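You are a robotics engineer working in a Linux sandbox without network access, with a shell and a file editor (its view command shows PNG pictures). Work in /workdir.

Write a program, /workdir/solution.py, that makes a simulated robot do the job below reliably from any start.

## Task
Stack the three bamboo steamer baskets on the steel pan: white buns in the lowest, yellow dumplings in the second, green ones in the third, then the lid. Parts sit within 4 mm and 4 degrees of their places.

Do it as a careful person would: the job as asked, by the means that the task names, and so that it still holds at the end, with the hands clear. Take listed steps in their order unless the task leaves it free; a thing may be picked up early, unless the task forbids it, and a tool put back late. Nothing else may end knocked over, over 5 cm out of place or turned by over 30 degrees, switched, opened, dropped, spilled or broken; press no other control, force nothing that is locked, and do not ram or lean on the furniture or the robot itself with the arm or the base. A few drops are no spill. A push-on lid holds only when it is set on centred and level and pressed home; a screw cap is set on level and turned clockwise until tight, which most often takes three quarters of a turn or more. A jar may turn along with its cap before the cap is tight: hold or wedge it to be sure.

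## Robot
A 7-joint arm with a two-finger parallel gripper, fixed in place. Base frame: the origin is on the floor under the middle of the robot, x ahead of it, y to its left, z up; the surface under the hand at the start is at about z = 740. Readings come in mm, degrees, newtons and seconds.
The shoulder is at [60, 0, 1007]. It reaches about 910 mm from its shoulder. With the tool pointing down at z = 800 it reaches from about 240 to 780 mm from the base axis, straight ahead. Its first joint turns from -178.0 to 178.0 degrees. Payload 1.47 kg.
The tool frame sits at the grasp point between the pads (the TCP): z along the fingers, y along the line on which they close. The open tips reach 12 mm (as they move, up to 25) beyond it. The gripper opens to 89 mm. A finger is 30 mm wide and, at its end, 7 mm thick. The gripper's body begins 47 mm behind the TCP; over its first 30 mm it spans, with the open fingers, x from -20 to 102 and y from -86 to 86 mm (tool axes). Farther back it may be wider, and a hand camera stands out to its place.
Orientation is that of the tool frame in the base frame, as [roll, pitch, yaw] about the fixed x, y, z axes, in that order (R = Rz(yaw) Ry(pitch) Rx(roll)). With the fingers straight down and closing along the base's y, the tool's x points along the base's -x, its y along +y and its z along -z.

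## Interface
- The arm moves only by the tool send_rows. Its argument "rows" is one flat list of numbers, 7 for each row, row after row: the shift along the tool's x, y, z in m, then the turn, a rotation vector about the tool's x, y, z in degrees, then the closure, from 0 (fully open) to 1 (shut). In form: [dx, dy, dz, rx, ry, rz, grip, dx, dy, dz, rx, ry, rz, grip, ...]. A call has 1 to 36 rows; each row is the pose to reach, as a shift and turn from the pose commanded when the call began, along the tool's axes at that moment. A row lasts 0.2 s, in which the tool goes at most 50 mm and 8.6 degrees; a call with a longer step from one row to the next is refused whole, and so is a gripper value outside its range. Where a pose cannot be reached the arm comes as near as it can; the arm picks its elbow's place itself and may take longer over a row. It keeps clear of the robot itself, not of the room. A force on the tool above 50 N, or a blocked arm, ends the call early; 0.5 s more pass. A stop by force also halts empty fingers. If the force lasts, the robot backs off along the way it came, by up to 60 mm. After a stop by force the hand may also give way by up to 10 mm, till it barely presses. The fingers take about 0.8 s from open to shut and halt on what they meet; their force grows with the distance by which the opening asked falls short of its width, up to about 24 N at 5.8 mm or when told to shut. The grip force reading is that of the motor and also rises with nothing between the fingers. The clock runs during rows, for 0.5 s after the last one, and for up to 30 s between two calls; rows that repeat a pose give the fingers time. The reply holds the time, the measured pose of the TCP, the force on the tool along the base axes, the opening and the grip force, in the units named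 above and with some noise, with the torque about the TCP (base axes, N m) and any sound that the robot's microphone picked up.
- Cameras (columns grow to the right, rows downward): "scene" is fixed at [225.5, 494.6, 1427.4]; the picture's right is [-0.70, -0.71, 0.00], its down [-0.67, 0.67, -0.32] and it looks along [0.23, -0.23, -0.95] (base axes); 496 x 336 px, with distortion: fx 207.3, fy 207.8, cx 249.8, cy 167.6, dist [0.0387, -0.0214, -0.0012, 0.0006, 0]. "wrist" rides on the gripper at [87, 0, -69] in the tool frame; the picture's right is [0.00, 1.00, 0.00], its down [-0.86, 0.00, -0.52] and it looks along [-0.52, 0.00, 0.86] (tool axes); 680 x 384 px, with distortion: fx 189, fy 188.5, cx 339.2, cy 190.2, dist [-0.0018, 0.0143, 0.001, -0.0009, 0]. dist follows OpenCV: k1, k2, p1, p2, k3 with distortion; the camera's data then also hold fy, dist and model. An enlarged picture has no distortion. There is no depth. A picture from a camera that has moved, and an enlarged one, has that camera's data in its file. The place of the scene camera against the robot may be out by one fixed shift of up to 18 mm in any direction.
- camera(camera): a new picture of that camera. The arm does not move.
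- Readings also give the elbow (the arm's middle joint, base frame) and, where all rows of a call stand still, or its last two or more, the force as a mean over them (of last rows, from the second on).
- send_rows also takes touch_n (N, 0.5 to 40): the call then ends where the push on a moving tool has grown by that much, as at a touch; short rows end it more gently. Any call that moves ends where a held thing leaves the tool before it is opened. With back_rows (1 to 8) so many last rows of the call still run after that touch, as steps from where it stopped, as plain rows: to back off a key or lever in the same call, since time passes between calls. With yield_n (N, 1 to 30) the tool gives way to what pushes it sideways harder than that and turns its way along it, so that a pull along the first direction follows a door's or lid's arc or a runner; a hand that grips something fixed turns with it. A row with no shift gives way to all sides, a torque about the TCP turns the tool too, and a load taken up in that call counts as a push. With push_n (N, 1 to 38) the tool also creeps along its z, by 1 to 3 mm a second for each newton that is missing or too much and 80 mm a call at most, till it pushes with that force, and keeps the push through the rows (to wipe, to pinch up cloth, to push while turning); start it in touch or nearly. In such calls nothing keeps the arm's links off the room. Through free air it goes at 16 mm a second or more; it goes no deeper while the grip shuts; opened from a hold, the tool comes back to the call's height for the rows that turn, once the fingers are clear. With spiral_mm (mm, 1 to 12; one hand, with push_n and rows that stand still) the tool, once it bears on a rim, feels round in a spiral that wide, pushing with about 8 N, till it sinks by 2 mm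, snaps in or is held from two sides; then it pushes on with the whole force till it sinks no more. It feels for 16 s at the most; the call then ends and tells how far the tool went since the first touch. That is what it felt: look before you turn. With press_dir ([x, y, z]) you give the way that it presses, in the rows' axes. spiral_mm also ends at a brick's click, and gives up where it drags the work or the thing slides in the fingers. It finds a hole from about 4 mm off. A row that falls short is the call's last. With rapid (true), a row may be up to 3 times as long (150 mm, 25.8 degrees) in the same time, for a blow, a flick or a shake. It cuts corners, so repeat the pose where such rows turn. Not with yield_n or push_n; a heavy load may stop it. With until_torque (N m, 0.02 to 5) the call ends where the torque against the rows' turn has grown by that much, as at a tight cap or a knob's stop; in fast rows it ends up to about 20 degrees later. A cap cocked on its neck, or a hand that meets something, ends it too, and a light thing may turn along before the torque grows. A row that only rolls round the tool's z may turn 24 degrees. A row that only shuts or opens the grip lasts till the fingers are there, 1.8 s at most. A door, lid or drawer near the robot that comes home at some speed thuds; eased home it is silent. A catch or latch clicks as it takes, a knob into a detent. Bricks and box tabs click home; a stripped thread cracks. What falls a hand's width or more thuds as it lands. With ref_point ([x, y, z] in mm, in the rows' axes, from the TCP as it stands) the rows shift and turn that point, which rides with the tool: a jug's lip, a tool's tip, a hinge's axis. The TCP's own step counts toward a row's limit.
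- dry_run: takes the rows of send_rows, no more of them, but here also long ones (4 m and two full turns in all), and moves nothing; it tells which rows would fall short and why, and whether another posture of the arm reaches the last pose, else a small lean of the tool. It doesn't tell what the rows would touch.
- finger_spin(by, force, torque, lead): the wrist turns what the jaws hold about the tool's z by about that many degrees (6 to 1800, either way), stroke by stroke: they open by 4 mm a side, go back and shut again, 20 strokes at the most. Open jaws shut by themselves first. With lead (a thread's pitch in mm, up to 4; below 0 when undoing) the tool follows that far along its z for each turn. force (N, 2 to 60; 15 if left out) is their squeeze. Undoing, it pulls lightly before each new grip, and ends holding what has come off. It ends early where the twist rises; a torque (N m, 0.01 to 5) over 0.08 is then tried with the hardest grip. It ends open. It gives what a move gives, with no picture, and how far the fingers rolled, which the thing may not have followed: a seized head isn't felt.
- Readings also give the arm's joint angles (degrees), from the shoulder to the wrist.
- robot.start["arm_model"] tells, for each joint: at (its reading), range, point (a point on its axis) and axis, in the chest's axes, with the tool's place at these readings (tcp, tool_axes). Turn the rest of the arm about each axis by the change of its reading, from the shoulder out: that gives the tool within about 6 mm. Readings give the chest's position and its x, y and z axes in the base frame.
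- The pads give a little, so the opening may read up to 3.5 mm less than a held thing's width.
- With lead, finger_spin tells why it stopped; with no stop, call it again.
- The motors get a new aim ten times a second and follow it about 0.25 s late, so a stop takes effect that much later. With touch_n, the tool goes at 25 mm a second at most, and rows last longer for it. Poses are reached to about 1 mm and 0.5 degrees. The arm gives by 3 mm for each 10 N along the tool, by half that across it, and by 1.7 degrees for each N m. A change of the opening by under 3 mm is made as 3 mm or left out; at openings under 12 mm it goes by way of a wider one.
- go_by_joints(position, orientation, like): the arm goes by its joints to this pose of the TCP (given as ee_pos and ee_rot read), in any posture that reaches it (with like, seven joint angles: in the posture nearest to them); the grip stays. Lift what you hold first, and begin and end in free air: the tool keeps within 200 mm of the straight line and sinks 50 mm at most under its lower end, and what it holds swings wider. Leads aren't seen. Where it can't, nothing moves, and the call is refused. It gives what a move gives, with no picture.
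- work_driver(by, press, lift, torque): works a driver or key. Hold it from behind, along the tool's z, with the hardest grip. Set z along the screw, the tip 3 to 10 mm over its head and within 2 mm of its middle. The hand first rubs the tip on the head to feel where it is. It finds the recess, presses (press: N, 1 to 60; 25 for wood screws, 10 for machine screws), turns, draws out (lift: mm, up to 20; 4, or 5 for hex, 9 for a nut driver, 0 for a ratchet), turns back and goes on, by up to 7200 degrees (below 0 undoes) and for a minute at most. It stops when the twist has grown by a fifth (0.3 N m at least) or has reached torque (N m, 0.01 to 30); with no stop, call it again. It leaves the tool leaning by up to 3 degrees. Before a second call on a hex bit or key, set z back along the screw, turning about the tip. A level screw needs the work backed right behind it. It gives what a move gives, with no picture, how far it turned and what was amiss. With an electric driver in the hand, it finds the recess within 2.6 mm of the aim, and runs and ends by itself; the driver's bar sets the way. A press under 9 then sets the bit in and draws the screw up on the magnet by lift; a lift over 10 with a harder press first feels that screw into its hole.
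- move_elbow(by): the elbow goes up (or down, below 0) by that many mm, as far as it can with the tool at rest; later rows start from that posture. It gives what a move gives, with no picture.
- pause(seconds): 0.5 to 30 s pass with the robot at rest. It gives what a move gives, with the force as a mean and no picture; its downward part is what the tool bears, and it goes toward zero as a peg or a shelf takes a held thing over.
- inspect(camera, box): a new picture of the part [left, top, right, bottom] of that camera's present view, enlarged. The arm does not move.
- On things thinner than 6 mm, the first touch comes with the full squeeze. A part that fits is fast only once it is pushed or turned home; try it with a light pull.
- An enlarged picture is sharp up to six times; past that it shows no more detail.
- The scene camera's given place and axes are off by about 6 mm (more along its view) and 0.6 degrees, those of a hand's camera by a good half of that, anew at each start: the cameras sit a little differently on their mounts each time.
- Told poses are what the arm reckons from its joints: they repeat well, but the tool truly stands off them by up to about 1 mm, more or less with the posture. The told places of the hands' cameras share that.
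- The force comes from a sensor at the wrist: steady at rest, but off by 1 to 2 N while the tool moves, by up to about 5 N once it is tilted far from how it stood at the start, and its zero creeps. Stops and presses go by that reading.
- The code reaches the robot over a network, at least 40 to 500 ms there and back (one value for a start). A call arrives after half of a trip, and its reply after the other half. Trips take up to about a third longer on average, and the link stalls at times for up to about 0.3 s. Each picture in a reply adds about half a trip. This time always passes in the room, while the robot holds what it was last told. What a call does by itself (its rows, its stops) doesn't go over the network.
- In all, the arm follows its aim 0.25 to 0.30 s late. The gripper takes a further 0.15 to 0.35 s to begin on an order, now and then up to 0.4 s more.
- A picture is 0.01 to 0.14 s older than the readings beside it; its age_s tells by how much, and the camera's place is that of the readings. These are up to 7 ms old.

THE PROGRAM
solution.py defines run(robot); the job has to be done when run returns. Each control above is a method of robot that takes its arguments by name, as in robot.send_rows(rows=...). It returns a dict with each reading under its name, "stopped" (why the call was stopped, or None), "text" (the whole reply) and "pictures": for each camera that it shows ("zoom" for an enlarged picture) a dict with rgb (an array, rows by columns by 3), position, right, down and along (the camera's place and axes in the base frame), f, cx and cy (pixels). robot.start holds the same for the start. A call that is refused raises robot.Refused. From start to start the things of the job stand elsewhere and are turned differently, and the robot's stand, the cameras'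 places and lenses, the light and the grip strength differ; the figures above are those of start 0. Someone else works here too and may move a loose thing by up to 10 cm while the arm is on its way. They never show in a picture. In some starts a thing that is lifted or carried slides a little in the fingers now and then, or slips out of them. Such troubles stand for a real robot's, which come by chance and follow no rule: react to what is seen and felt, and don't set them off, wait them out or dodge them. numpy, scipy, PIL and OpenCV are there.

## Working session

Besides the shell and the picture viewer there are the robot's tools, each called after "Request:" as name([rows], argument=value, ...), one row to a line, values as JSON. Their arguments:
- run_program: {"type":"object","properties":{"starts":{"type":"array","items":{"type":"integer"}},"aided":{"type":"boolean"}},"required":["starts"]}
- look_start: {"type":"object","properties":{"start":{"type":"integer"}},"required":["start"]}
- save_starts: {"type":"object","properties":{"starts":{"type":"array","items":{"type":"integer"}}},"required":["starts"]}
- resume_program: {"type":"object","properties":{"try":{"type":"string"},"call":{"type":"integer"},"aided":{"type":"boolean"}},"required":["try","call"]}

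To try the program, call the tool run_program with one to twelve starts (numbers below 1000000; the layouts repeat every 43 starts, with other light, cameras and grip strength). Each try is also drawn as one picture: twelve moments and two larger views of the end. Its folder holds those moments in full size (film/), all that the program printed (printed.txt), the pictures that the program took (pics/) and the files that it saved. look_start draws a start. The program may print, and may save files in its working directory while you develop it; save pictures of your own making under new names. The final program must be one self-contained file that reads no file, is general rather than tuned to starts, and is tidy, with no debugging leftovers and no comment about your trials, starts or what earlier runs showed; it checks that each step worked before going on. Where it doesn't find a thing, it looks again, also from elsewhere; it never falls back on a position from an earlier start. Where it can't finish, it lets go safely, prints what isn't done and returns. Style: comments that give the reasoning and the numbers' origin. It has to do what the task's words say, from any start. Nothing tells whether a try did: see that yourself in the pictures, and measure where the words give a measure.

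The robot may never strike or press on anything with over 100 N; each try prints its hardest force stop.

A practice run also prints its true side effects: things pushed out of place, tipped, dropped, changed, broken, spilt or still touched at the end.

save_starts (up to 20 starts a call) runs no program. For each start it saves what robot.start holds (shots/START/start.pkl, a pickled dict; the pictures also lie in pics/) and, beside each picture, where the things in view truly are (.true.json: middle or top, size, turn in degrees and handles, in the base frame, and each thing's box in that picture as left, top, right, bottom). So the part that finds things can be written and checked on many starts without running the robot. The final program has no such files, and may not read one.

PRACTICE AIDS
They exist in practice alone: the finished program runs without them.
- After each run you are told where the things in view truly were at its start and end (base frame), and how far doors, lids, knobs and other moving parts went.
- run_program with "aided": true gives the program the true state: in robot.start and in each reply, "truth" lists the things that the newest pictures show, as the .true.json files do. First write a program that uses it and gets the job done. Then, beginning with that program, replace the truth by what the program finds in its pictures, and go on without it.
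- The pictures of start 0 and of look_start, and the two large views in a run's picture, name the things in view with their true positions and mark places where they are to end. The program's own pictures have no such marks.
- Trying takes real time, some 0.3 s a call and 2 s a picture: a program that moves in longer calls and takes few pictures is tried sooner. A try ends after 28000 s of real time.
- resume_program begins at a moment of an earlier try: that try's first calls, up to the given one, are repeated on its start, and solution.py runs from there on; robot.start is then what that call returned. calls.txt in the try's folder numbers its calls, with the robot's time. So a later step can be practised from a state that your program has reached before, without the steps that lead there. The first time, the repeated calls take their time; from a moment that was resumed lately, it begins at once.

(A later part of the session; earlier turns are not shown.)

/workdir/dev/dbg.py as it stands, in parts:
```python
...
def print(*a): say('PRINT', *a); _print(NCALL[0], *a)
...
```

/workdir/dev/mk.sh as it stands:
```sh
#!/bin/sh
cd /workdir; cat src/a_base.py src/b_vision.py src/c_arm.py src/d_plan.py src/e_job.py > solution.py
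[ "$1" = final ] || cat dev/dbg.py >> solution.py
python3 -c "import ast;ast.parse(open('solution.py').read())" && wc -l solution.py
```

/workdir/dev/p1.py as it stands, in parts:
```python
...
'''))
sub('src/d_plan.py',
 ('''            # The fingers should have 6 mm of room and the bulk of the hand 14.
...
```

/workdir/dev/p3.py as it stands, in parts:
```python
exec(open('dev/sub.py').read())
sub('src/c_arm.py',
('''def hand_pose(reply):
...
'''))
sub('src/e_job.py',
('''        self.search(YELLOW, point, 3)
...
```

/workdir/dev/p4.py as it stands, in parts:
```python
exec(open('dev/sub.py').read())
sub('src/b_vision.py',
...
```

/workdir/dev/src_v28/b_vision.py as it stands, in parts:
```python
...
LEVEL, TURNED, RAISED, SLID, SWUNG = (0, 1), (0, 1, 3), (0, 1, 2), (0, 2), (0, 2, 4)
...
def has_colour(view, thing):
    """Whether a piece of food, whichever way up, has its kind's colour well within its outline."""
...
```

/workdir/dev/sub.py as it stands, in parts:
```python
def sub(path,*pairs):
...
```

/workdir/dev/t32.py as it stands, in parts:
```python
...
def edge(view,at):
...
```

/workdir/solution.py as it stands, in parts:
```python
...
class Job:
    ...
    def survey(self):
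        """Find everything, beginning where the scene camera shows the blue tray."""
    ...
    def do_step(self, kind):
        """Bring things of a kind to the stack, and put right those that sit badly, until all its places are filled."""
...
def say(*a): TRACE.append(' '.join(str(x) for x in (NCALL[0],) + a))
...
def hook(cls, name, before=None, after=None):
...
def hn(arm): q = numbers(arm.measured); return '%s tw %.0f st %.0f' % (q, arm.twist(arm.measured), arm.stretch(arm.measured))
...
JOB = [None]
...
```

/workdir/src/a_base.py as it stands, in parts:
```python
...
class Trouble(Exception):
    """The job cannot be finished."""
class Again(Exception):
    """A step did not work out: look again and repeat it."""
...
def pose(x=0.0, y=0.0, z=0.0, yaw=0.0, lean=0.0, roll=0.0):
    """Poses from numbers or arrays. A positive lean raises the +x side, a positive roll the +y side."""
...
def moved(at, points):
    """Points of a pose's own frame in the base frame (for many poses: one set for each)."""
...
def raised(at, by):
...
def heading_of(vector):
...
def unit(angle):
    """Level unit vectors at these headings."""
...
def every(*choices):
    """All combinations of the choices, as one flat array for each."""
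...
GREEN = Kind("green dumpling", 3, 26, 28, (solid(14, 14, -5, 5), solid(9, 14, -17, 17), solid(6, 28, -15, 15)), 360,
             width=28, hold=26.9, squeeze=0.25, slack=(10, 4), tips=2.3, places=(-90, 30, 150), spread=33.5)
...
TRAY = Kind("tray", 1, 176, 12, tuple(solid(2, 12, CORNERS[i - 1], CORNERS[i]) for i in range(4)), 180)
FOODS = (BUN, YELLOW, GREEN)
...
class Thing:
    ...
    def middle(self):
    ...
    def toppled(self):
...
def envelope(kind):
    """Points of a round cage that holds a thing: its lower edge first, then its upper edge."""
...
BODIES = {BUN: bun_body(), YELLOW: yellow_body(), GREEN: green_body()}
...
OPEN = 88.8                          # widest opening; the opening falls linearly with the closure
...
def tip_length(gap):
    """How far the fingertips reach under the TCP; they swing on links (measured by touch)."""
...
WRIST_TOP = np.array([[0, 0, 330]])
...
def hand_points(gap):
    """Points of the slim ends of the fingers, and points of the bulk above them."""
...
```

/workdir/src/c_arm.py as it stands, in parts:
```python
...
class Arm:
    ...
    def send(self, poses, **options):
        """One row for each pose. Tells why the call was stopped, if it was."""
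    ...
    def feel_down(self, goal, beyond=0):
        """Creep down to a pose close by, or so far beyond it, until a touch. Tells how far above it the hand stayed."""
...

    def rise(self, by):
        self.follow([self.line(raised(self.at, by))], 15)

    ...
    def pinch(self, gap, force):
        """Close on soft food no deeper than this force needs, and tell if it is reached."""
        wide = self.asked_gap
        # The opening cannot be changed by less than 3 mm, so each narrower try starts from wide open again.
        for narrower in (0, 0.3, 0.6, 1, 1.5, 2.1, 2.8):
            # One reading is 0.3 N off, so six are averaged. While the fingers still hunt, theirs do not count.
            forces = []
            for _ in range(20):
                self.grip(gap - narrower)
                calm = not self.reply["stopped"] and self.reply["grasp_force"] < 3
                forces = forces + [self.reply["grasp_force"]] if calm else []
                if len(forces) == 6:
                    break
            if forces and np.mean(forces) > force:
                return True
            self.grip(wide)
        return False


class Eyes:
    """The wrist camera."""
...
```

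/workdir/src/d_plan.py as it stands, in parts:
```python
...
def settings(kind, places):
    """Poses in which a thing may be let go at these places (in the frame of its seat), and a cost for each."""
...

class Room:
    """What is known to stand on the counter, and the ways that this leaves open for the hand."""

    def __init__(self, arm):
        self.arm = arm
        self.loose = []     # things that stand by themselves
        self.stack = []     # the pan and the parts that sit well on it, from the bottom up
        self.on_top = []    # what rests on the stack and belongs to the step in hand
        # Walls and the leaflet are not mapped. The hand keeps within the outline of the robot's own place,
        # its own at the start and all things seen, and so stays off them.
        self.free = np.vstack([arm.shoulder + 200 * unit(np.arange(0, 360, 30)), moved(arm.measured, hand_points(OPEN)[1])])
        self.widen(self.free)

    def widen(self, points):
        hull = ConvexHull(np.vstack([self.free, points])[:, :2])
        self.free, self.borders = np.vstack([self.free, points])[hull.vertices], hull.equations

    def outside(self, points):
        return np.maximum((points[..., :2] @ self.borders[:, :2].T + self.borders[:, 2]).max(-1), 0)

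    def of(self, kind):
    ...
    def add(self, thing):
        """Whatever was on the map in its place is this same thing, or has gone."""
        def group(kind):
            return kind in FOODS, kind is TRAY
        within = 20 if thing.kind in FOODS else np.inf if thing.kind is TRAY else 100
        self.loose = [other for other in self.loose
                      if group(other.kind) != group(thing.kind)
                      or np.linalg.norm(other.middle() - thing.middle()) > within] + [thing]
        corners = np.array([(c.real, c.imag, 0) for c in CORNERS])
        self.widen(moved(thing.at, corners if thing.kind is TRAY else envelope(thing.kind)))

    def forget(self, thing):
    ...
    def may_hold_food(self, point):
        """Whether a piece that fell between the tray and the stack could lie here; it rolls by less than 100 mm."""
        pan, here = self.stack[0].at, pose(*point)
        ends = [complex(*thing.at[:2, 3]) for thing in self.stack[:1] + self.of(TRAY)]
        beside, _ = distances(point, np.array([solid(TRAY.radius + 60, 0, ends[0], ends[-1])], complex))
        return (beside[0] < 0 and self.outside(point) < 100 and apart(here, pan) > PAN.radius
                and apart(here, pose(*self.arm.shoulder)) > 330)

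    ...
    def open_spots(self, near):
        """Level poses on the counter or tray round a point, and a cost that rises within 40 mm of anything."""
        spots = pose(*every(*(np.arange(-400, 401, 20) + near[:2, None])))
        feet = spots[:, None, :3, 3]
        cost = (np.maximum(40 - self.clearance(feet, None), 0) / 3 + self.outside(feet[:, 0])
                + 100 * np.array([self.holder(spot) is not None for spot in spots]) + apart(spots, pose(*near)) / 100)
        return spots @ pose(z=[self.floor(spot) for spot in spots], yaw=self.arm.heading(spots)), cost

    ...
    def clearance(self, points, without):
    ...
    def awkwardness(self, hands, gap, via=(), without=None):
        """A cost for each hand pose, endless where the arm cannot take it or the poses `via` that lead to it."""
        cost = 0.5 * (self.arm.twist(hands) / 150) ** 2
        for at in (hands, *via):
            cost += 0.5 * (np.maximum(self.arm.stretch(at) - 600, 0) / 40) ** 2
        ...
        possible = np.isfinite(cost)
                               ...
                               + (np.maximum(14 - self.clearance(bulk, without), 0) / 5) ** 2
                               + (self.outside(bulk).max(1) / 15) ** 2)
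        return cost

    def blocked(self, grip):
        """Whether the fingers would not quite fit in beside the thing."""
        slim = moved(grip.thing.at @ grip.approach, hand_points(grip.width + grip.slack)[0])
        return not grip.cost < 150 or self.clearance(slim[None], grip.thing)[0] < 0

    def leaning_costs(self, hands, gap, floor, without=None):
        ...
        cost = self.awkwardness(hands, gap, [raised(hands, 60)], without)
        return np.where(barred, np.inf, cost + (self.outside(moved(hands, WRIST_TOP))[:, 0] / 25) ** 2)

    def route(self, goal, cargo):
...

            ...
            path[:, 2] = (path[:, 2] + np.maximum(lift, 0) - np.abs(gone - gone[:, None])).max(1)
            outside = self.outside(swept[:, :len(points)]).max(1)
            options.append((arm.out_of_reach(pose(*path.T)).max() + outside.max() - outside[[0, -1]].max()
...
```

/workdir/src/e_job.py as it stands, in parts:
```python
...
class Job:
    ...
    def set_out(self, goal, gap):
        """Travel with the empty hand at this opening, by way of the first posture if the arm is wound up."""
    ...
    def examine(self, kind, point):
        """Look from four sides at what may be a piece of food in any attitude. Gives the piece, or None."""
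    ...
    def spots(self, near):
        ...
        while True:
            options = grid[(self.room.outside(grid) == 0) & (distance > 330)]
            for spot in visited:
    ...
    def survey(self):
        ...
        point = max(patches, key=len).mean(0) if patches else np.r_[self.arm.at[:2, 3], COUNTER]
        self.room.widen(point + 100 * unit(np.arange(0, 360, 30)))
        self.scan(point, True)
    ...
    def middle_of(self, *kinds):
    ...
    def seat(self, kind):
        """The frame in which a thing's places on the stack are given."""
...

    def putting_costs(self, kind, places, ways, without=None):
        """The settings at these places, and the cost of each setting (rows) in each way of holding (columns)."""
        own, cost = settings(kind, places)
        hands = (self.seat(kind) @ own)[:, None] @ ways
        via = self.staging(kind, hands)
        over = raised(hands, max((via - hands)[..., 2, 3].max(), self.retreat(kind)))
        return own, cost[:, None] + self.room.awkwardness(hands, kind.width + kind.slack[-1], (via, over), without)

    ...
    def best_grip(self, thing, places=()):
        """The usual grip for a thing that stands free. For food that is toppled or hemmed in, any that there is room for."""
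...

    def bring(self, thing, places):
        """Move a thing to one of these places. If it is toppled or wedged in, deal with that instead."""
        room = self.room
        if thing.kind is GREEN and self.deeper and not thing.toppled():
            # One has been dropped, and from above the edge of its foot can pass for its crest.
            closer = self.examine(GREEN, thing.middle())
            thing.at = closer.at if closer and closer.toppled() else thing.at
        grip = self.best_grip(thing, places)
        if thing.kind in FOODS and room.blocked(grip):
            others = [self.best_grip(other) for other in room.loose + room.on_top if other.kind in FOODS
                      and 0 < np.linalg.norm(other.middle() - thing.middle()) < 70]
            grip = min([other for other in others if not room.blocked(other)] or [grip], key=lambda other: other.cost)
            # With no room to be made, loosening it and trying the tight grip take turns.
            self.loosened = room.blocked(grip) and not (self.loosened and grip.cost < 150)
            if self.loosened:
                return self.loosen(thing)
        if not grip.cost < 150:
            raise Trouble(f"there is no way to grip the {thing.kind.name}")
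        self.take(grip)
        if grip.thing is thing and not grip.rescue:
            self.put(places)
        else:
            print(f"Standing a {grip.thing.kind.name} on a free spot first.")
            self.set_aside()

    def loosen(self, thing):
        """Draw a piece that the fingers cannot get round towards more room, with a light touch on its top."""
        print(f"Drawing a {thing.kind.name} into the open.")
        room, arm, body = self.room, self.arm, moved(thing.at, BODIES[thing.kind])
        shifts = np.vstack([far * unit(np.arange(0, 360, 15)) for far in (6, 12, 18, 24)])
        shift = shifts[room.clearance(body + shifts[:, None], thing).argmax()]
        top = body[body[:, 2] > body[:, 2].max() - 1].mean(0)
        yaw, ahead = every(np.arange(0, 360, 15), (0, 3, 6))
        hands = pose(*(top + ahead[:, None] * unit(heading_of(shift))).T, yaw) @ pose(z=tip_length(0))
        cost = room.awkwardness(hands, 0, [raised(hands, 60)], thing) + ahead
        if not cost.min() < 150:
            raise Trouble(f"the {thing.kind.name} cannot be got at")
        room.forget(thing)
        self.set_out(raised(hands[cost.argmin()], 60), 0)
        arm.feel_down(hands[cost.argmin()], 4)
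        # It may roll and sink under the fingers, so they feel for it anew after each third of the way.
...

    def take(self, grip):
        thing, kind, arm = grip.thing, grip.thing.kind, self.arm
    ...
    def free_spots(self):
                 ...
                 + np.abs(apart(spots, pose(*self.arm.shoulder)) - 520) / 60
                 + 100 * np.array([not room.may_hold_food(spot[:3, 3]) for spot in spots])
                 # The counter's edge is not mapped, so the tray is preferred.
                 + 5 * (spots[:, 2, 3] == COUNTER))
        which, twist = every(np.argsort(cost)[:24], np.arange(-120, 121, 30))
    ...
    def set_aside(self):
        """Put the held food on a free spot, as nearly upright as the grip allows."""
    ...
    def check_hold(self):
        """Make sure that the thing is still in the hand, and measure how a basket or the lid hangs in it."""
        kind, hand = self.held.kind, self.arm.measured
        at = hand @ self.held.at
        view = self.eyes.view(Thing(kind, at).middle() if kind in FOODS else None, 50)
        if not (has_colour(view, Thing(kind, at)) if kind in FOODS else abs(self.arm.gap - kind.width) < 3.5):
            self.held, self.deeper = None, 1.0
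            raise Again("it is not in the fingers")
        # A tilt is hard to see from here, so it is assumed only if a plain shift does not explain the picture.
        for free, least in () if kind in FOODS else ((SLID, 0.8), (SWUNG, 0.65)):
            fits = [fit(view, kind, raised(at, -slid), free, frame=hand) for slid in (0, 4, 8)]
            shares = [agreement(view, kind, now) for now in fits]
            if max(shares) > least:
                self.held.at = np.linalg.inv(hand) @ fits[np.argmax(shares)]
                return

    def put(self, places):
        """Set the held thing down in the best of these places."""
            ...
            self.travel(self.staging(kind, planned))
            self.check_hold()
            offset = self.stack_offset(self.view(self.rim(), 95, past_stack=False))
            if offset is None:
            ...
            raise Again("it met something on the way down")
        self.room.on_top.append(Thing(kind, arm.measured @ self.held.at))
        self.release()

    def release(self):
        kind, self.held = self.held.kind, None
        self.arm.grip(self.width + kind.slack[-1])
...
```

View /workdir/dev/z.png

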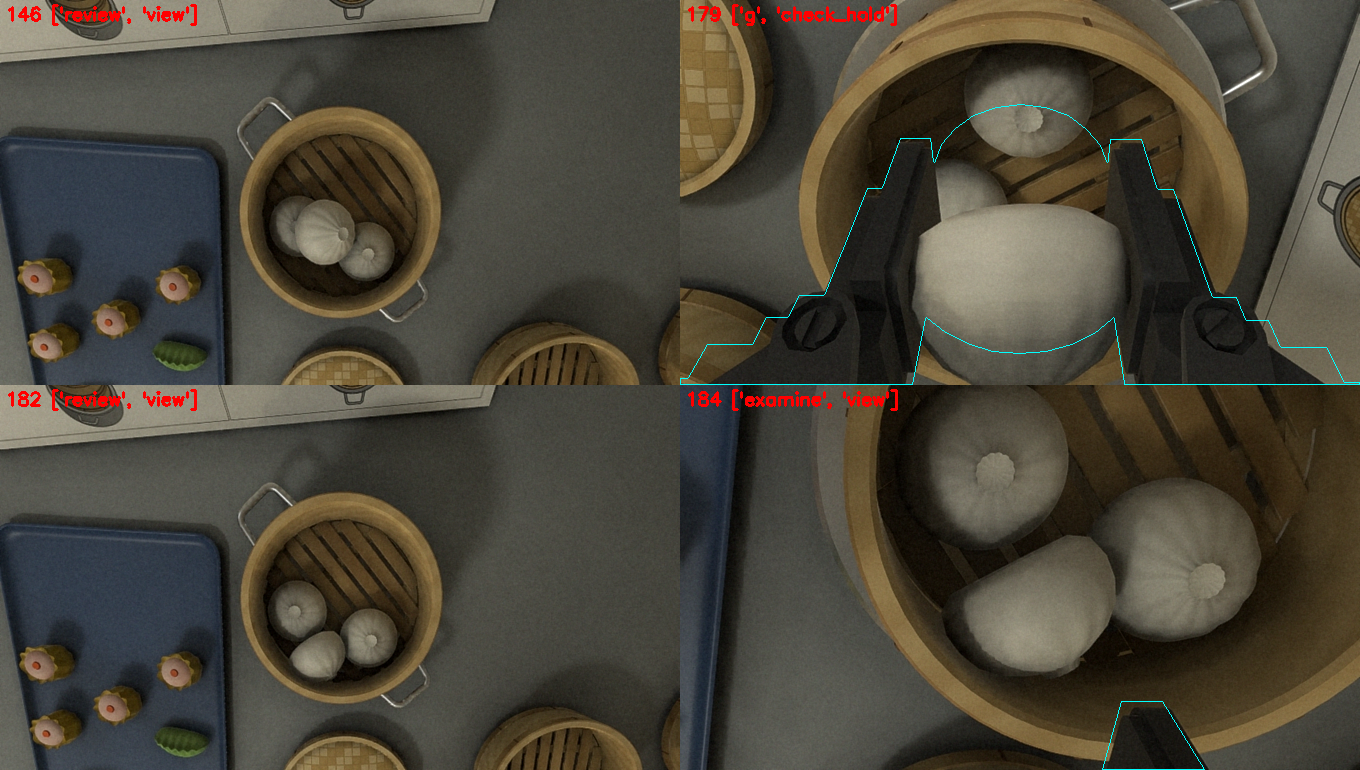

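```bash
cd /workdir && python3 - <<'E'
exec(open('dev/sub.py').read())
sub('src/c_arm.py',
("""            if forces and np.mean(forces) > force:
                return True
            self.grip(wide)
        return False
""","""            if forces and np.mean(forces) > force:
                return True
            self.grip(wide)
            if not forces:
                break    # something is in the way, and closing further would crush it
        return False
"""),
("""    def rise(self, by):
""","""    def drag(self, shift):
        \"\"\"Slide the hand over what it touches, 2 mm a row, and keep a light push on it.\"\"\"
        steps = np.linspace(0, shift, int(np.linalg.norm(shift) / 2) + 2)
        self.send(pose(*np.vstack([np.zeros((3, 3)), steps]).T) @ self.at, push_n=2)

    def rise(self, by):
"""))
sub('src/d_plan.py',
('''class Room:
    """What is known''','''class Region:
    """The convex outline, seen from above, of all points that it has been given."""

    def __init__(self):
        self.corners, self.borders = np.zeros((0, 3)), np.array([[0, 0, 1e3]])

    def widen(self, points):
        points = np.vstack([self.corners, points])
        hull = ConvexHull(points[:, :2])
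        self.corners, self.borders = points[hull.vertices], hull.equations

    def outside(self, points, margin=0):
        """How far points are from being inside it by a margin."""
        return np.maximum((points[..., :2] @ self.borders[:, :2].T + self.borders[:, 2]).max(-1) + margin, 0)


class Room:
    """What is known'''),
("""        self.free = np.vstack([arm.shoulder + 200 * unit(np.arange(0, 360, 30)), moved(arm.measured, hand_points(OPEN)[1])])
        self.widen(self.free)

    def widen(self, points):
        hull = ConvexHull(np.vstack([self.free, points])[:, :2])
        self.free, self.borders = np.vstack([self.free, points])[hull.vertices], hull.equations

    def outside(self, points):
        return np.maximum((points[..., :2] @ self.borders[:, :2].T + self.borders[:, 2]).max(-1), 0)
""","""        self.free = Region()
        self.free.widen(arm.shoulder + 200 * unit(np.arange(0, 360, 30)))
        self.free.widen(moved(arm.measured, hand_points(OPEN)[1]))
        # Nor is the counter's edge. Only between things that were seen standing on it is the counter sure to be.
        self.counter = Region()
"""),
("""        self.widen(moved(thing.at, corners if thing.kind is TRAY else envelope(thing.kind)))
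""","""        for region in (self.free, self.counter):
            region.widen(moved(thing.at, corners if thing.kind is TRAY else envelope(thing.kind)))
"""),
("self.outside(point) < 100","self.free.outside(point) < 100"),
("/ 3 + self.outside(feet[:, 0])","/ 3 + 3 * self.counter.outside(feet[:, 0], 60)"),
("self.outside(bulk)","self.free.outside(bulk)"),
("self.outside(moved(hands, WRIST_TOP))","self.free.outside(moved(hands, WRIST_TOP))"),
("self.outside(swept","self.free.outside(swept"),
('''    def blocked(self, grip):
        """Whether the fingers would not quite fit in beside the thing."""''','''    def blocked(self, grip, by=0):
        """Whether the fingers would lack more than this much room beside the thing."""'''),
("grip.thing)[0] < 0","grip.thing)[0] < -by"),
)
s=open('src/e_job.py').read()
a=s.index('    def bring(self'); b=s.index('    def take(self')
s=s[:a]+'''    def bring(self, thing, places):
        """Move a thing to one of these places. If it is toppled or hemmed in, deal with that instead."""
        room = self.room
        if thing.kind is GREEN and self.deeper and not thing.toppled():
            # One has been dropped, and from above the edge of its foot can pass for its crest.
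            closer = self.examine(GREEN, thing.middle())
            thing.at = closer.at if closer and closer.toppled() else thing.at
        grip = self.best_grip(thing, places)
        if thing.kind in FOODS and room.blocked(grip):
            neighbours = [other for other in room.loose + room.on_top
                          if other.kind in FOODS and 0 < np.linalg.norm(other.middle() - thing.middle()) < 70]
            others = [other for other in map(self.best_grip, neighbours) if not room.blocked(other)]
            grip = min(others or [grip], key=lambda other: other.cost)
            # If no neighbour can be lifted out of the way either, a grip that all but fits is tried every other time.
            self.loosened = room.blocked(grip, 1 if self.loosened else 0)
            if self.loosened:
                return self.loosen([thing] + neighbours)
        if not grip.cost < 150:
            raise Trouble(f"there is no way to grip the {thing.kind.name}")
        self.take(grip)
        if grip.thing is thing and not grip.rescue:
            self.put(places)
        else:
            print(f"Standing a {grip.thing.kind.name} on a free spot first.")
            self.set_aside()

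    def loosen(self, things):
        """Of pieces that hem each other in, draw the one that can get freest away, with a light touch on its top."""
        room, arm = self.room, self.arm
        shifts = np.vstack([far * unit(np.arange(0, 360, 15)) for far in (8, 16, 24)])
        bodies = [moved(thing.at, BODIES[thing.kind]) for thing in things]
        gains = np.array([room.clearance(body + shifts[:, None], thing) - room.clearance(body[None], thing)
                          for thing, body in zip(things, bodies)])
        which, way = np.unravel_index(gains.argmax(), gains.shape)
        thing, body, shift = things[which], bodies[which], shifts[way]
        print(f"Drawing a {thing.kind.name} into the open.")
        top = body[body[:, 2] > body[:, 2].max() - 1].mean(0)
        yaw, ahead = every(np.arange(0, 360, 15), (0, 3, 6))
        hands = pose(*(top + ahead[:, None] * unit(heading_of(shift))).T, yaw) @ pose(z=tip_length(0))
        cost = ahead + sum(room.awkwardness(at, 0, [raised(at, 60)], thing) for at in (hands, pose(*shift) @ hands))
        if not cost.min() < 300:
            raise Trouble(f"the {thing.kind.name} cannot be got at")
        self.set_out(raised(hands[cost.argmin()], 60), 0)
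        room.forget(thing)
        arm.feel_down(hands[cost.argmin()], 4)
        arm.drag(shift)
        arm.rise(60)

'''+s[b:]
open('src/e_job.py','w').write(s)
sub('src/e_job.py',
("self.room.outside(grid)","self.room.free.outside(grid)"),
("self.room.widen(point +","self.room.free.widen(point +"),
("""                 + 100 * np.array([not room.may_hold_food(spot[:3, 3]) for spot in spots])
                 # The counter's edge is not mapped, so the tray is preferred.
""","""                 + 100 * np.array([not room.may_hold_food(spot[:3, 3]) for spot in spots])
                 # The tray is preferred, since its rim stops what rolls.
"""),
('''        """Make sure that the thing is still in the hand, and measure how a basket or the lid hangs in it."""
''','''        """Tell if the thing is in the hand as it was gripped, and measure how a basket or the lid hangs in it."""
'''),
("""        if not (has_colour(view, Thing(kind, at)) if kind in FOODS else abs(self.arm.gap - kind.width) < 3.5):
            self.held, self.deeper = None, 1.0
            raise Again("it is not in the fingers")
        # A tilt is hard to see from here, so it is assumed only if a plain shift does not explain the picture.
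        for free, least in () if kind in FOODS else ((SLID, 0.8), (SWUNG, 0.65)):
""","""        if not (has_colour(view, Thing(kind, at)) if kind in FOODS else abs(self.arm.gap - kind.width) < 3.5):
            self.deeper = 1.0
            # Unless the robot felt it go, food may only sit askew. Then the fingers must not open in mid air.
            if kind in FOODS and not self.arm.reply["stopped"]:
                return False
            self.held = None
            raise Again("it is not in the fingers")
        # A tilt is hard to see from here, so it is assumed only if a plain shift does not explain the picture.
        for free, least in () if kind in FOODS else ((SLID, 0.8), (SWUNG, 0.65)):
"""),
("""                self.held.at = np.linalg.inv(hand) @ fits[np.argmax(shares)]
                return
""","""                self.held.at = np.linalg.inv(hand) @ fits[np.argmax(shares)]
                break
        return True
"""),
("""            self.check_hold()
            offset =""","""            in_hand = self.check_hold()
            offset ="""),
("""        self.room.on_top.append(Thing(kind, arm.measured @ self.held.at))
        self.release()
""","""        self.room.on_top.append(Thing(kind, arm.measured @ self.held.at))
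        self.release()
        if not in_hand:
            raise Again("it did not show in the fingers")
"""),
("""        own, cost = settings(kind, places)
        hands =""","""        own, cost = settings(kind, places)
        if kind in FOODS and len(places) > 1:
            # The far side is filled first, so that no piece is carried over those already set.
            cost = cost + 0.05 * (kind.spread + own[:, :3, 3] @ self.towards_tray(kind))
        hands ="""),
("""    def putting_costs(self""","""    def towards_tray(self, kind):
        \"\"\"The level direction from the stack to the tray, in the frame of a seat.\"\"\"
        return unit(heading_of(moved(np.linalg.inv(self.seat(kind)), self.middle_of(TRAY)[None])[0]))

    def putting_costs(self"""),
)
E
grep -n "outside\|widen" src/*.py | cut -c1-150; grep -h "fetch bun\|fetch open\|fetch cres\|down short" runs/058_start43/trace.txt | sed -n 4,30p | cut -c1-130
```

```text
src/d_plan.py:103:    def widen(self, points):
src/d_plan.py:108:    def outside(self, points, margin=0):
src/d_plan.py:124:        self.free.widen(arm.shoulder + 200 * unit(np.arange(0, 360, 30)))
src/d_plan.py:125:        self.free.widen(moved(arm.measured, hand_points(OPEN)[1]))
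src/d_plan.py:142:            region.widen(moved(thing.at, corners if thing.kind is TRAY else envelope(thing.kind)))
src/d_plan.py:156:        return (beside[0] < 0 and self.free.outside(point) < 100 and apart(here, pan) > PAN.radius
src/d_plan.py:175:        cost = (np.maximum(40 - self.clearance(feet, None), 0) / 3 + 3 * self.counter.outside(feet[:, 0], 60)
src/d_plan.py:206:                               + (self.free.outside(bulk).max(1) / 15) ** 2)
src/d_plan.py:224:        return np.where(barred, np.inf, cost + (self.free.outside(moved(hands, WRIST_TOP))[:, 0] / 25) ** 2)
src/d_plan.py:247:            outside = self.free.outside(swept[:, :len(points)]).max(1)
src/d_plan.py:248:            options.append((arm.out_of_reach(pose(*path.T)).max() + outside.max() - outside[[0, -1]].max()
src/e_job.py:164:            options = grid[(self.room.free.outside(grid) == 0) & (distance > 330)]
src/e_job.py:221:        self.room.free.widen(point + 100 * unit(np.arange(0, 360, 30)))
65 fetch bun [277.3 696.4 744.    0. ] err [-0.7  0.4  0.5] yaw 0.0 tilt 0.0/0
70   down short 0.0  [-0.1, -0.1, 0.3] [280.1 689.  771.6 -74.6  -5.2   0.3] tw -147 st 628 xy 0.8
82   down short -0.1  [-0.1, 0.1, 0.1] [486.1 429.9 825.6  82.6  -5.    0.3] tw 37 st 552 xy 0.1
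88 fetch bun [375.8 622.1 744.    0. ] err [-1.2  0.1  0.5] yaw 0.0 tilt 0.0/0
92   down short -0.4  [-0.1, 0.1, -0.1] [368.7 622.  771.2 180.   -4.9   0. ] tw 116 st 609 xy 0.2
104   down short 0.1  [0.2, 0.0, -0.3] [469.4 468.5 825.5 -47.2  -4.9   0.1] tw -96 st 548 xy 0.6
110 fetch bun [301.3 625.  744.    0. ] err [-0.7 -0.   0.5] yaw 0.0 tilt 0.0/0
114   down short 0.0  [-0.1, 0.1, 0.1] [299.7 626.1 771.6 134.8  -4.8   0. ] tw 66 st 603 xy 0.4
142   down short -0.2  [-0.2, 0.1, -0.2] [ 514.6  465.9  825.7 -167.4  -10.    -0. ] tw 147 st 543 xy 0.1
155   down short -0.3  [0.0, -0.1, 0.1] [630.3 253.8 793.2  -9.2  -0.3   0. ] tw -33 st 550 xy 0.6
161   down short -0.1 touch [0.1, 0.4, 0.1] [503.9 390.4 888.3  13.   -0.2   0.2] tw -28 st 531 xy 0.3
169 fetch open [229.4 632.4 744.    0. ] err [-0.6  0.4  0. ] yaw 0.0 tilt 0.0/0
173   down short 0.3  [-0.2, 0.2, 0.1] [229.2 632.1 780.  -15.   -0.    0.1] tw -90 st 578 xy 0.3
184   down short -0.2  [0.1, -0.1, 0.0] [458.6 446.  882.8  25.5  -0.2   0. ] tw -23 st 537 xy 0.3
190 fetch open [328.5 558.1 744.    0. ] err [-0.5  0.1  0. ] yaw 0.0 tilt 0.0/0
194   down short 0.2  [0.0, -0.1, -0.2] [329.4 557.6 779.9 120.1   0.1  -0. ] tw 56 st 543 xy 0.3
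205   down short 0.5  [-0.3, 0.3, -0.1] [498.  423.  883.1 115.3  -0.1  -0.1] tw 71 st 547 xy 0.0
211 fetch open [256.9 565.7 744.    0. ] err [-1.1 -0.3  0. ] yaw 0.0 tilt 0.0/0
215   down short -0.2  [-0.3, -0.1, 0.4] [256.7 566.2 779.5  75.3   0.1  -0.1] tw 4 st 523 xy 1.0
227   down short 0.1  [0.0, -0.2, -0.4] [482.  484.5 882.7 -94.8  -0.    0.4] tw -144 st 579 xy 1.0
234 fetch open [188.7 581.8 744.    0. ] err [-0.3  0.8  0. ] yaw 0.0 tilt 0.0/0
238   down short 0.3  [-0.2, 0.1, 0.2] [192.9 580.7 780.  165.2   0.2   0. ] tw 88 st 520 xy 0.8
249   down short -0.1  [-0.3, 0.2, -0.2] [ 524.6  463.8  882.7 -164.4   -0.1    0.3] tw 151 st 594 xy 0.0
262   down short 0.1  [-0.3, 0.3, 0.1] [454.7 251.5 793.6  36.3  -0.   -0.3] tw 4 st 393 xy 0.4
268   down short -1.0 touch [-0.2, 0.0, 0.3] [426.9 474.6 937.5  72.7  -0.    0. ] tw 20 st 553 xy 0.3
276 fetch cres [277.1 501.5 744.  -45.9] err [-0.9  0.5  0. ] yaw 1.1 tilt 0.0/0
280   down short -0.3  [-0.1, 0.0, -0.1] [277.8 502.6 770.8 -46.5  -0.1   0.2] tw -113 st 471 xy 0.8
```

```bash
cd /workdir && sh dev/mk.sh && cat dev/e28.py >> solution.py && cat >> solution.py <<'E'
hook(Arm, 'drag', after=lambda s, r, sh: say('  dragged', sh, s.reply['force'], s.reply['stopped'], hn(s)))
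_build = Job.build
def build(s):
    s.survey()
    while len(s.steps) > 5: s.do_step(s.steps[0]); s.steps.pop(0)
Job.build = build
hook(Job, 'build', before=lambda s: JOB.__setitem__(0, s))
E
```

```text
1851 solution.py
```

Request:
run_program(starts=[19,55,56,57], aided=true)

```text
start 19: the program ran to its end; ended at 875 s after 443 calls; force stops 0; side effects: none; picture: runs/064_start19/film.png
truly, at the start (base frame, mm): steel steamer pan middle [454.0, 419.0, 767.0], turned -7.0 degrees; bamboo basket middle [442.0, 164.0, 768.0], turned -39.0 degrees; pork bun middle [227.0, 675.0, 759.0], turned -39.0 degrees; pork bun middle [336.0, 616.0, 759.0], turned -27.0 degrees; pork bun middle [261.0, 608.0, 759.0], turned -15.0 degrees; bamboo basket middle [582.0, 282.0, 768.0], turned -25.0 degrees; open dumpling middle [189.0, 605.0, 760.0], turned -39.0 degrees; open dumpling middle [298.0, 546.0, 760.0], turned -27.0 degrees; open dumpling middle [156.0, 549.0, 760.0], turned -15.0 degrees; open dumpling middle [225.0, 543.0, 760.0], turned -3.0 degrees; bamboo basket middle [606.0, 40.0, 768.0], turned 29.0 degrees; crescent dumpling middle [255.0, 482.0, 758.0], turned -39.0 degrees; crescent dumpling middle [139.0, 479.0, 758.0], turned -27.0 degrees; crescent dumpling middle [212.0, 435.0, 758.0], turned -15.0 degrees; woven steamer lid middle [308.0, 310.0, 766.0], turned 138.0 degrees; blue dim sum tray middle [231.0, 553.0, 746.0], turned -29.0 degrees
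truly, at the end (base frame, mm): steel steamer pan middle [454.0, 419.0, 767.0], turned -7.0 degrees; bamboo basket middle [442.0, 164.0, 768.0], turned -39.0 degrees; pork bun middle [433.0, 439.0, 812.0], turned -3.0 degrees; pork bun middle [192.0, 493.0, 759.0], turned 94.0 degrees; pork bun middle [418.0, 397.0, 818.0], turned -21.0 degrees; bamboo basket middle [456.0, 418.0, 814.0], turned -9.0 degrees; open dumpling middle [189.0, 605.0, 760.0], turned -39.0 degrees; open dumpling middle [298.0, 546.0, 760.0], turned -27.0 degrees; open dumpling middle [156.0, 549.0, 760.0], turned -15.0 degrees; open dumpling middle [225.0, 543.0, 760.0], turned -3.0 degrees; bamboo basket middle [606.0, 40.0, 768.0], turned 29.0 degrees; crescent dumpling middle [255.0, 482.0, 758.0], turned -39.0 degrees; crescent dumpling middle [139.0, 479.0, 758.0], turned -27.0 degrees; crescent dumpling middle [212.0, 435.0, 758.0], turned -15.0 degrees; woven steamer lid middle [308.0, 310.0, 766.0], turned 138.0 degrees; dim sum leaflet middle [618.0, 616.0, 873.0], turned -45.0 degrees
72 white bun: it is no longer where it was; trying again
198 white bun: dropped on purpose; trying again
236 white bun: the fingers did not close on it; trying again
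247 Drawing a white bun into the open.
261 Drawing a white bun into the open.
275 Drawing a white bun into the open.
289 Drawing a white bun into the open.
303 Drawing a white bun into the open.
317 Drawing a white bun into the open.
353 Standing a white bun on a free spot first.
372 Drawing a white bun into the open.
386 Drawing a white bun into the open.
400 Drawing a white bun into the open.
414 Drawing a white bun into the open.
428 Drawing a white bun into the open.
442 Stopped: the white bun does not get into its place. Not done: white bun, basket, yellow dumpling, basket, green dumpling, lid.
calls 443 pics 123 real 633 cpu 101

start 55: the program ran to its end; ended at 340 s after 183 calls; force stops 0; side effects: none; picture: runs/064_start55/film.png
truly, at the start (base frame, mm): steel steamer pan middle [525.0, 419.0, 767.0], turned -7.0 degrees; bamboo basket middle [528.0, 175.0, 768.0], turned -45.0 degrees; pork bun middle [342.0, 617.0, 759.0], turned -66.0 degrees; pork bun middle [412.0, 515.0, 759.0], turned -54.0 degrees; pork bun middle [342.0, 542.0, 759.0], turned -42.0 degrees; bamboo basket middle [663.0, 288.0, 768.0], turned -20.0 degrees; open dumpling middle [276.0, 572.0, 760.0], turned -66.0 degrees; open dumpling middle [346.0, 470.0, 760.0], turned -54.0 degrees; open dumpling middle [221.0, 537.0, 760.0], turned -42.0 degrees; open dumpling middle [280.0, 500.0, 760.0], turned -30.0 degrees; bamboo basket middle [707.0, 112.0, 768.0], turned 8.0 degrees; crescent dumpling middle [279.0, 433.0, 758.0], turned -66.0 degrees; crescent dumpling middle [175.0, 483.0, 758.0], turned -54.0 degrees; crescent dumpling middle [219.0, 410.0, 758.0], turned -42.0 degrees; woven steamer lid middle [412.0, 280.0, 766.0], turned 136.0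 degrees; red gift box right inner wall middle [95.0, 661.0, 741.0], turned to 0.0 degrees (shut 90.0, open 0.0)
truly, at the end (base frame, mm): steel steamer pan middle [525.0, 419.0, 767.0], turned -7.0 degrees; bamboo basket middle [528.0, 175.0, 768.0], turned -45.0 degrees; pork bun middle [521.0, 386.0, 812.0], turned 76.0 degrees; pork bun middle [499.0, 438.0, 812.0], turned -69.0 degrees; pork bun middle [555.0, 431.0, 812.0], turned 59.0 degrees; bamboo basket middle [524.0, 419.0, 814.0], turned -7.0 degrees; open dumpling middle [276.0, 572.0, 760.0], turned -66.0 degrees; open dumpling middle [346.0, 470.0, 760.0], turned -54.0 degrees; open dumpling middle [221.0, 537.0, 760.0], turned -42.0 degrees; open dumpling middle [280.0, 500.0, 760.0], turned -30.0 degrees; bamboo basket middle [707.0, 112.0, 768.0], turned 8.0 degrees; crescent dumpling middle [279.0, 433.0, 758.0], turned -66.0 degrees; crescent dumpling middle [175.0, 483.0, 758.0], turned -54.0 degrees; crescent dumpling middle [219.0, 410.0, 758.0], turned -42.0 degrees; woven steamer lid middle [412.0, 280.0, 766.0], turned 136.0 degrees; dim sum leaflet middle [690.0, 592.0, 873.0], turned -47.0 degrees
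truly, parts that move: red gift box right inner wall turns from 90 (shut) to 0 (open) degrees: 0 at the start, 0 to 0 on the way, 0 at the end
48 basket: it is no longer where it was; trying again
127 white bun: dropped on purpose; trying again
183 Done: the steamer is stacked and closed.
calls 183 pics 49 real 217 cpu 16

start 56: the program ran to its end; ended at 631 s after 339 calls; force stops 0; side effects: none; picture: runs/064_start56/film.png
truly, at the start (base frame, mm): steel steamer pan middle [525.0, 419.0, 767.0], turned -7.0 degrees; bamboo basket middle [542.0, 151.0, 768.0], turned -47.0 degrees; pork bun middle [364.0, 636.0, 759.0], turned -61.0 degrees; pork bun middle [442.0, 540.0, 759.0], turned -49.0 degrees; pork bun middle [370.0, 561.0, 759.0], turned -37.0 degrees; bamboo basket middle [663.0, 288.0, 768.0], turned -20.0 degrees; open dumpling middle [302.0, 586.0, 760.0], turned -61.0 degrees; open dumpling middle [380.0, 490.0, 760.0], turned -49.0 degrees; open dumpling middle [250.0, 546.0, 760.0], turned -37.0 degrees; open dumpling middle [313.0, 514.0, 760.0], turned -25.0 degrees; bamboo basket middle [702.0, 45.0, 768.0], turned 17.0 degrees; crescent dumpling middle [317.0, 447.0, 758.0], turned -61.0 degrees; crescent dumpling middle [209.0, 488.0, 758.0], turned -49.0 degrees; crescent dumpling middle [259.0, 419.0, 758.0], turned -37.0 degrees; woven steamer lid middle [386.0, 285.0, 766.0], turned 134.0 degrees; blue dim sum tray middle [322.0, 522.0, 746.0], turned -51.0 degrees
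truly, at the end (base frame, mm): steel steamer pan middle [525.0, 419.0, 767.0], turned -7.0 degrees; bamboo basket middle [542.0, 151.0, 768.0], turned -47.0 degrees; pork bun middle [521.0, 387.0, 812.0], turned 108.0 degrees; pork bun middle [500.0, 438.0, 812.0], turned 126.0 degrees; pork bun middle [554.0, 431.0, 812.0], turned -54.0 degrees; bamboo basket middle [525.0, 418.0, 814.0], turned -7.0 degrees; open dumpling middle [302.0, 586.0, 760.0], turned -61.0 degrees; open dumpling middle [380.0, 490.0, 760.0], turned -49.0 degrees; open dumpling middle [250.0, 546.0, 760.0], turned -37.0 degrees; open dumpling middle [313.0, 514.0, 760.0], turned -25.0 degrees; bamboo basket middle [702.0, 45.0, 768.0], turned 17.0 degrees; crescent dumpling middle [317.0, 447.0, 758.0], turned -61.0 degrees; crescent dumpling middle [209.0, 488.0, 758.0], turned -49.0 degrees; crescent dumpling middle [259.0, 419.0, 758.0], turned -37.0 degrees; woven steamer lid middle [386.0, 285.0, 766.0], turned 134.0 degrees; blue dim sum tray middle [322.0, 522.0, 746.0], turned -51.0 degrees
127 white bun: dropped on purpose; trying again
154 white bun: it met something on the way down; trying again
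208 Standing a white bun on a free spot first.
339 Done: the steamer is stacked and closed.
calls 339 pics 71 real 431 cpu 26

start 57: the program ran to its end; ended at 354 s after 177 calls; force stops 0; side effects: none; picture: runs/064_start57/film.png
truly, at the start (base frame, mm): steel steamer pan middle [560.0, 454.0, 767.0], turned -7.0 degrees; bamboo basket middle [575.0, 174.0, 768.0], turned -45.0 degrees; pork bun middle [386.0, 679.0, 759.0], turned -63.0 degrees; pork bun middle [461.0, 580.0, 759.0], turned -51.0 degrees; pork bun middle [389.0, 604.0, 759.0], turned -39.0 degrees; bamboo basket middle [698.0, 323.0, 768.0], turned -20.0 degrees; open dumpling middle [322.0, 630.0, 760.0], turned -63.0 degrees; open dumpling middle [397.0, 532.0, 760.0], turned -51.0 degrees; open dumpling middle [269.0, 593.0, 760.0], turned -39.0 degrees; open dumpling middle [330.0, 559.0, 760.0], turned -27.0 degrees; bamboo basket middle [736.0, 94.0, 768.0], turned 125.0 degrees; crescent dumpling middle [332.0, 491.0, 758.0], turned -63.0 degrees; crescent dumpling middle [226.0, 536.0, 758.0], turned -51.0 degrees; crescent dumpling middle [274.0, 465.0, 758.0], turned -39.0 degrees; woven steamer lid middle [404.0, 334.0, 766.0], turned 133.0 degrees; red gift box right inner wall middle [131.0, 697.0, 741.0], turned to 0.0 degrees (shut 90.0, open 0.0)
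truly, at the end (base frame, mm): steel steamer pan middle [560.0, 454.0, 767.0], turned -7.0 degrees; bamboo basket middle [575.0, 174.0, 768.0], turned -45.0 degrees; pork bun middle [557.0, 421.0, 812.0], turned 44.0 degrees; pork bun middle [536.0, 473.0, 812.0], turned 107.0 degrees; pork bun middle [590.0, 466.0, 812.0], turned -11.0 degrees; bamboo basket middle [561.0, 453.0, 814.0], turned -7.0 degrees; open dumpling middle [322.0, 630.0, 760.0], turned -63.0 degrees; open dumpling middle [397.0, 532.0, 760.0], turned -51.0 degrees; open dumpling middle [269.0, 593.0, 760.0], turned -39.0 degrees; open dumpling middle [330.0, 559.0, 760.0], turned -27.0 degrees; bamboo basket middle [736.0, 94.0, 768.0], turned 125.0 degrees; crescent dumpling middle [332.0, 491.0, 758.0], turned -63.0 degrees; crescent dumpling middle [226.0, 536.0, 758.0], turned -51.0 degrees; crescent dumpling middle [274.0, 465.0, 758.0], turned -39.0 degrees; woven steamer lid middle [404.0, 334.0, 766.0], turned 133.0 degrees; dim sum leaflet middle [733.0, 624.0, 873.0], turned -50.0 degrees
truly, parts that move: red gift box right inner wall turns from 90 (shut) to 0 (open) degrees: 0 at the start, 0 to 0 on the way, 0 at the end
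85 white bun: dropped on purpose; trying again
177 Done: the steamer is stacked and closed.
calls 177 pics 47 real 213 cpu 13
```

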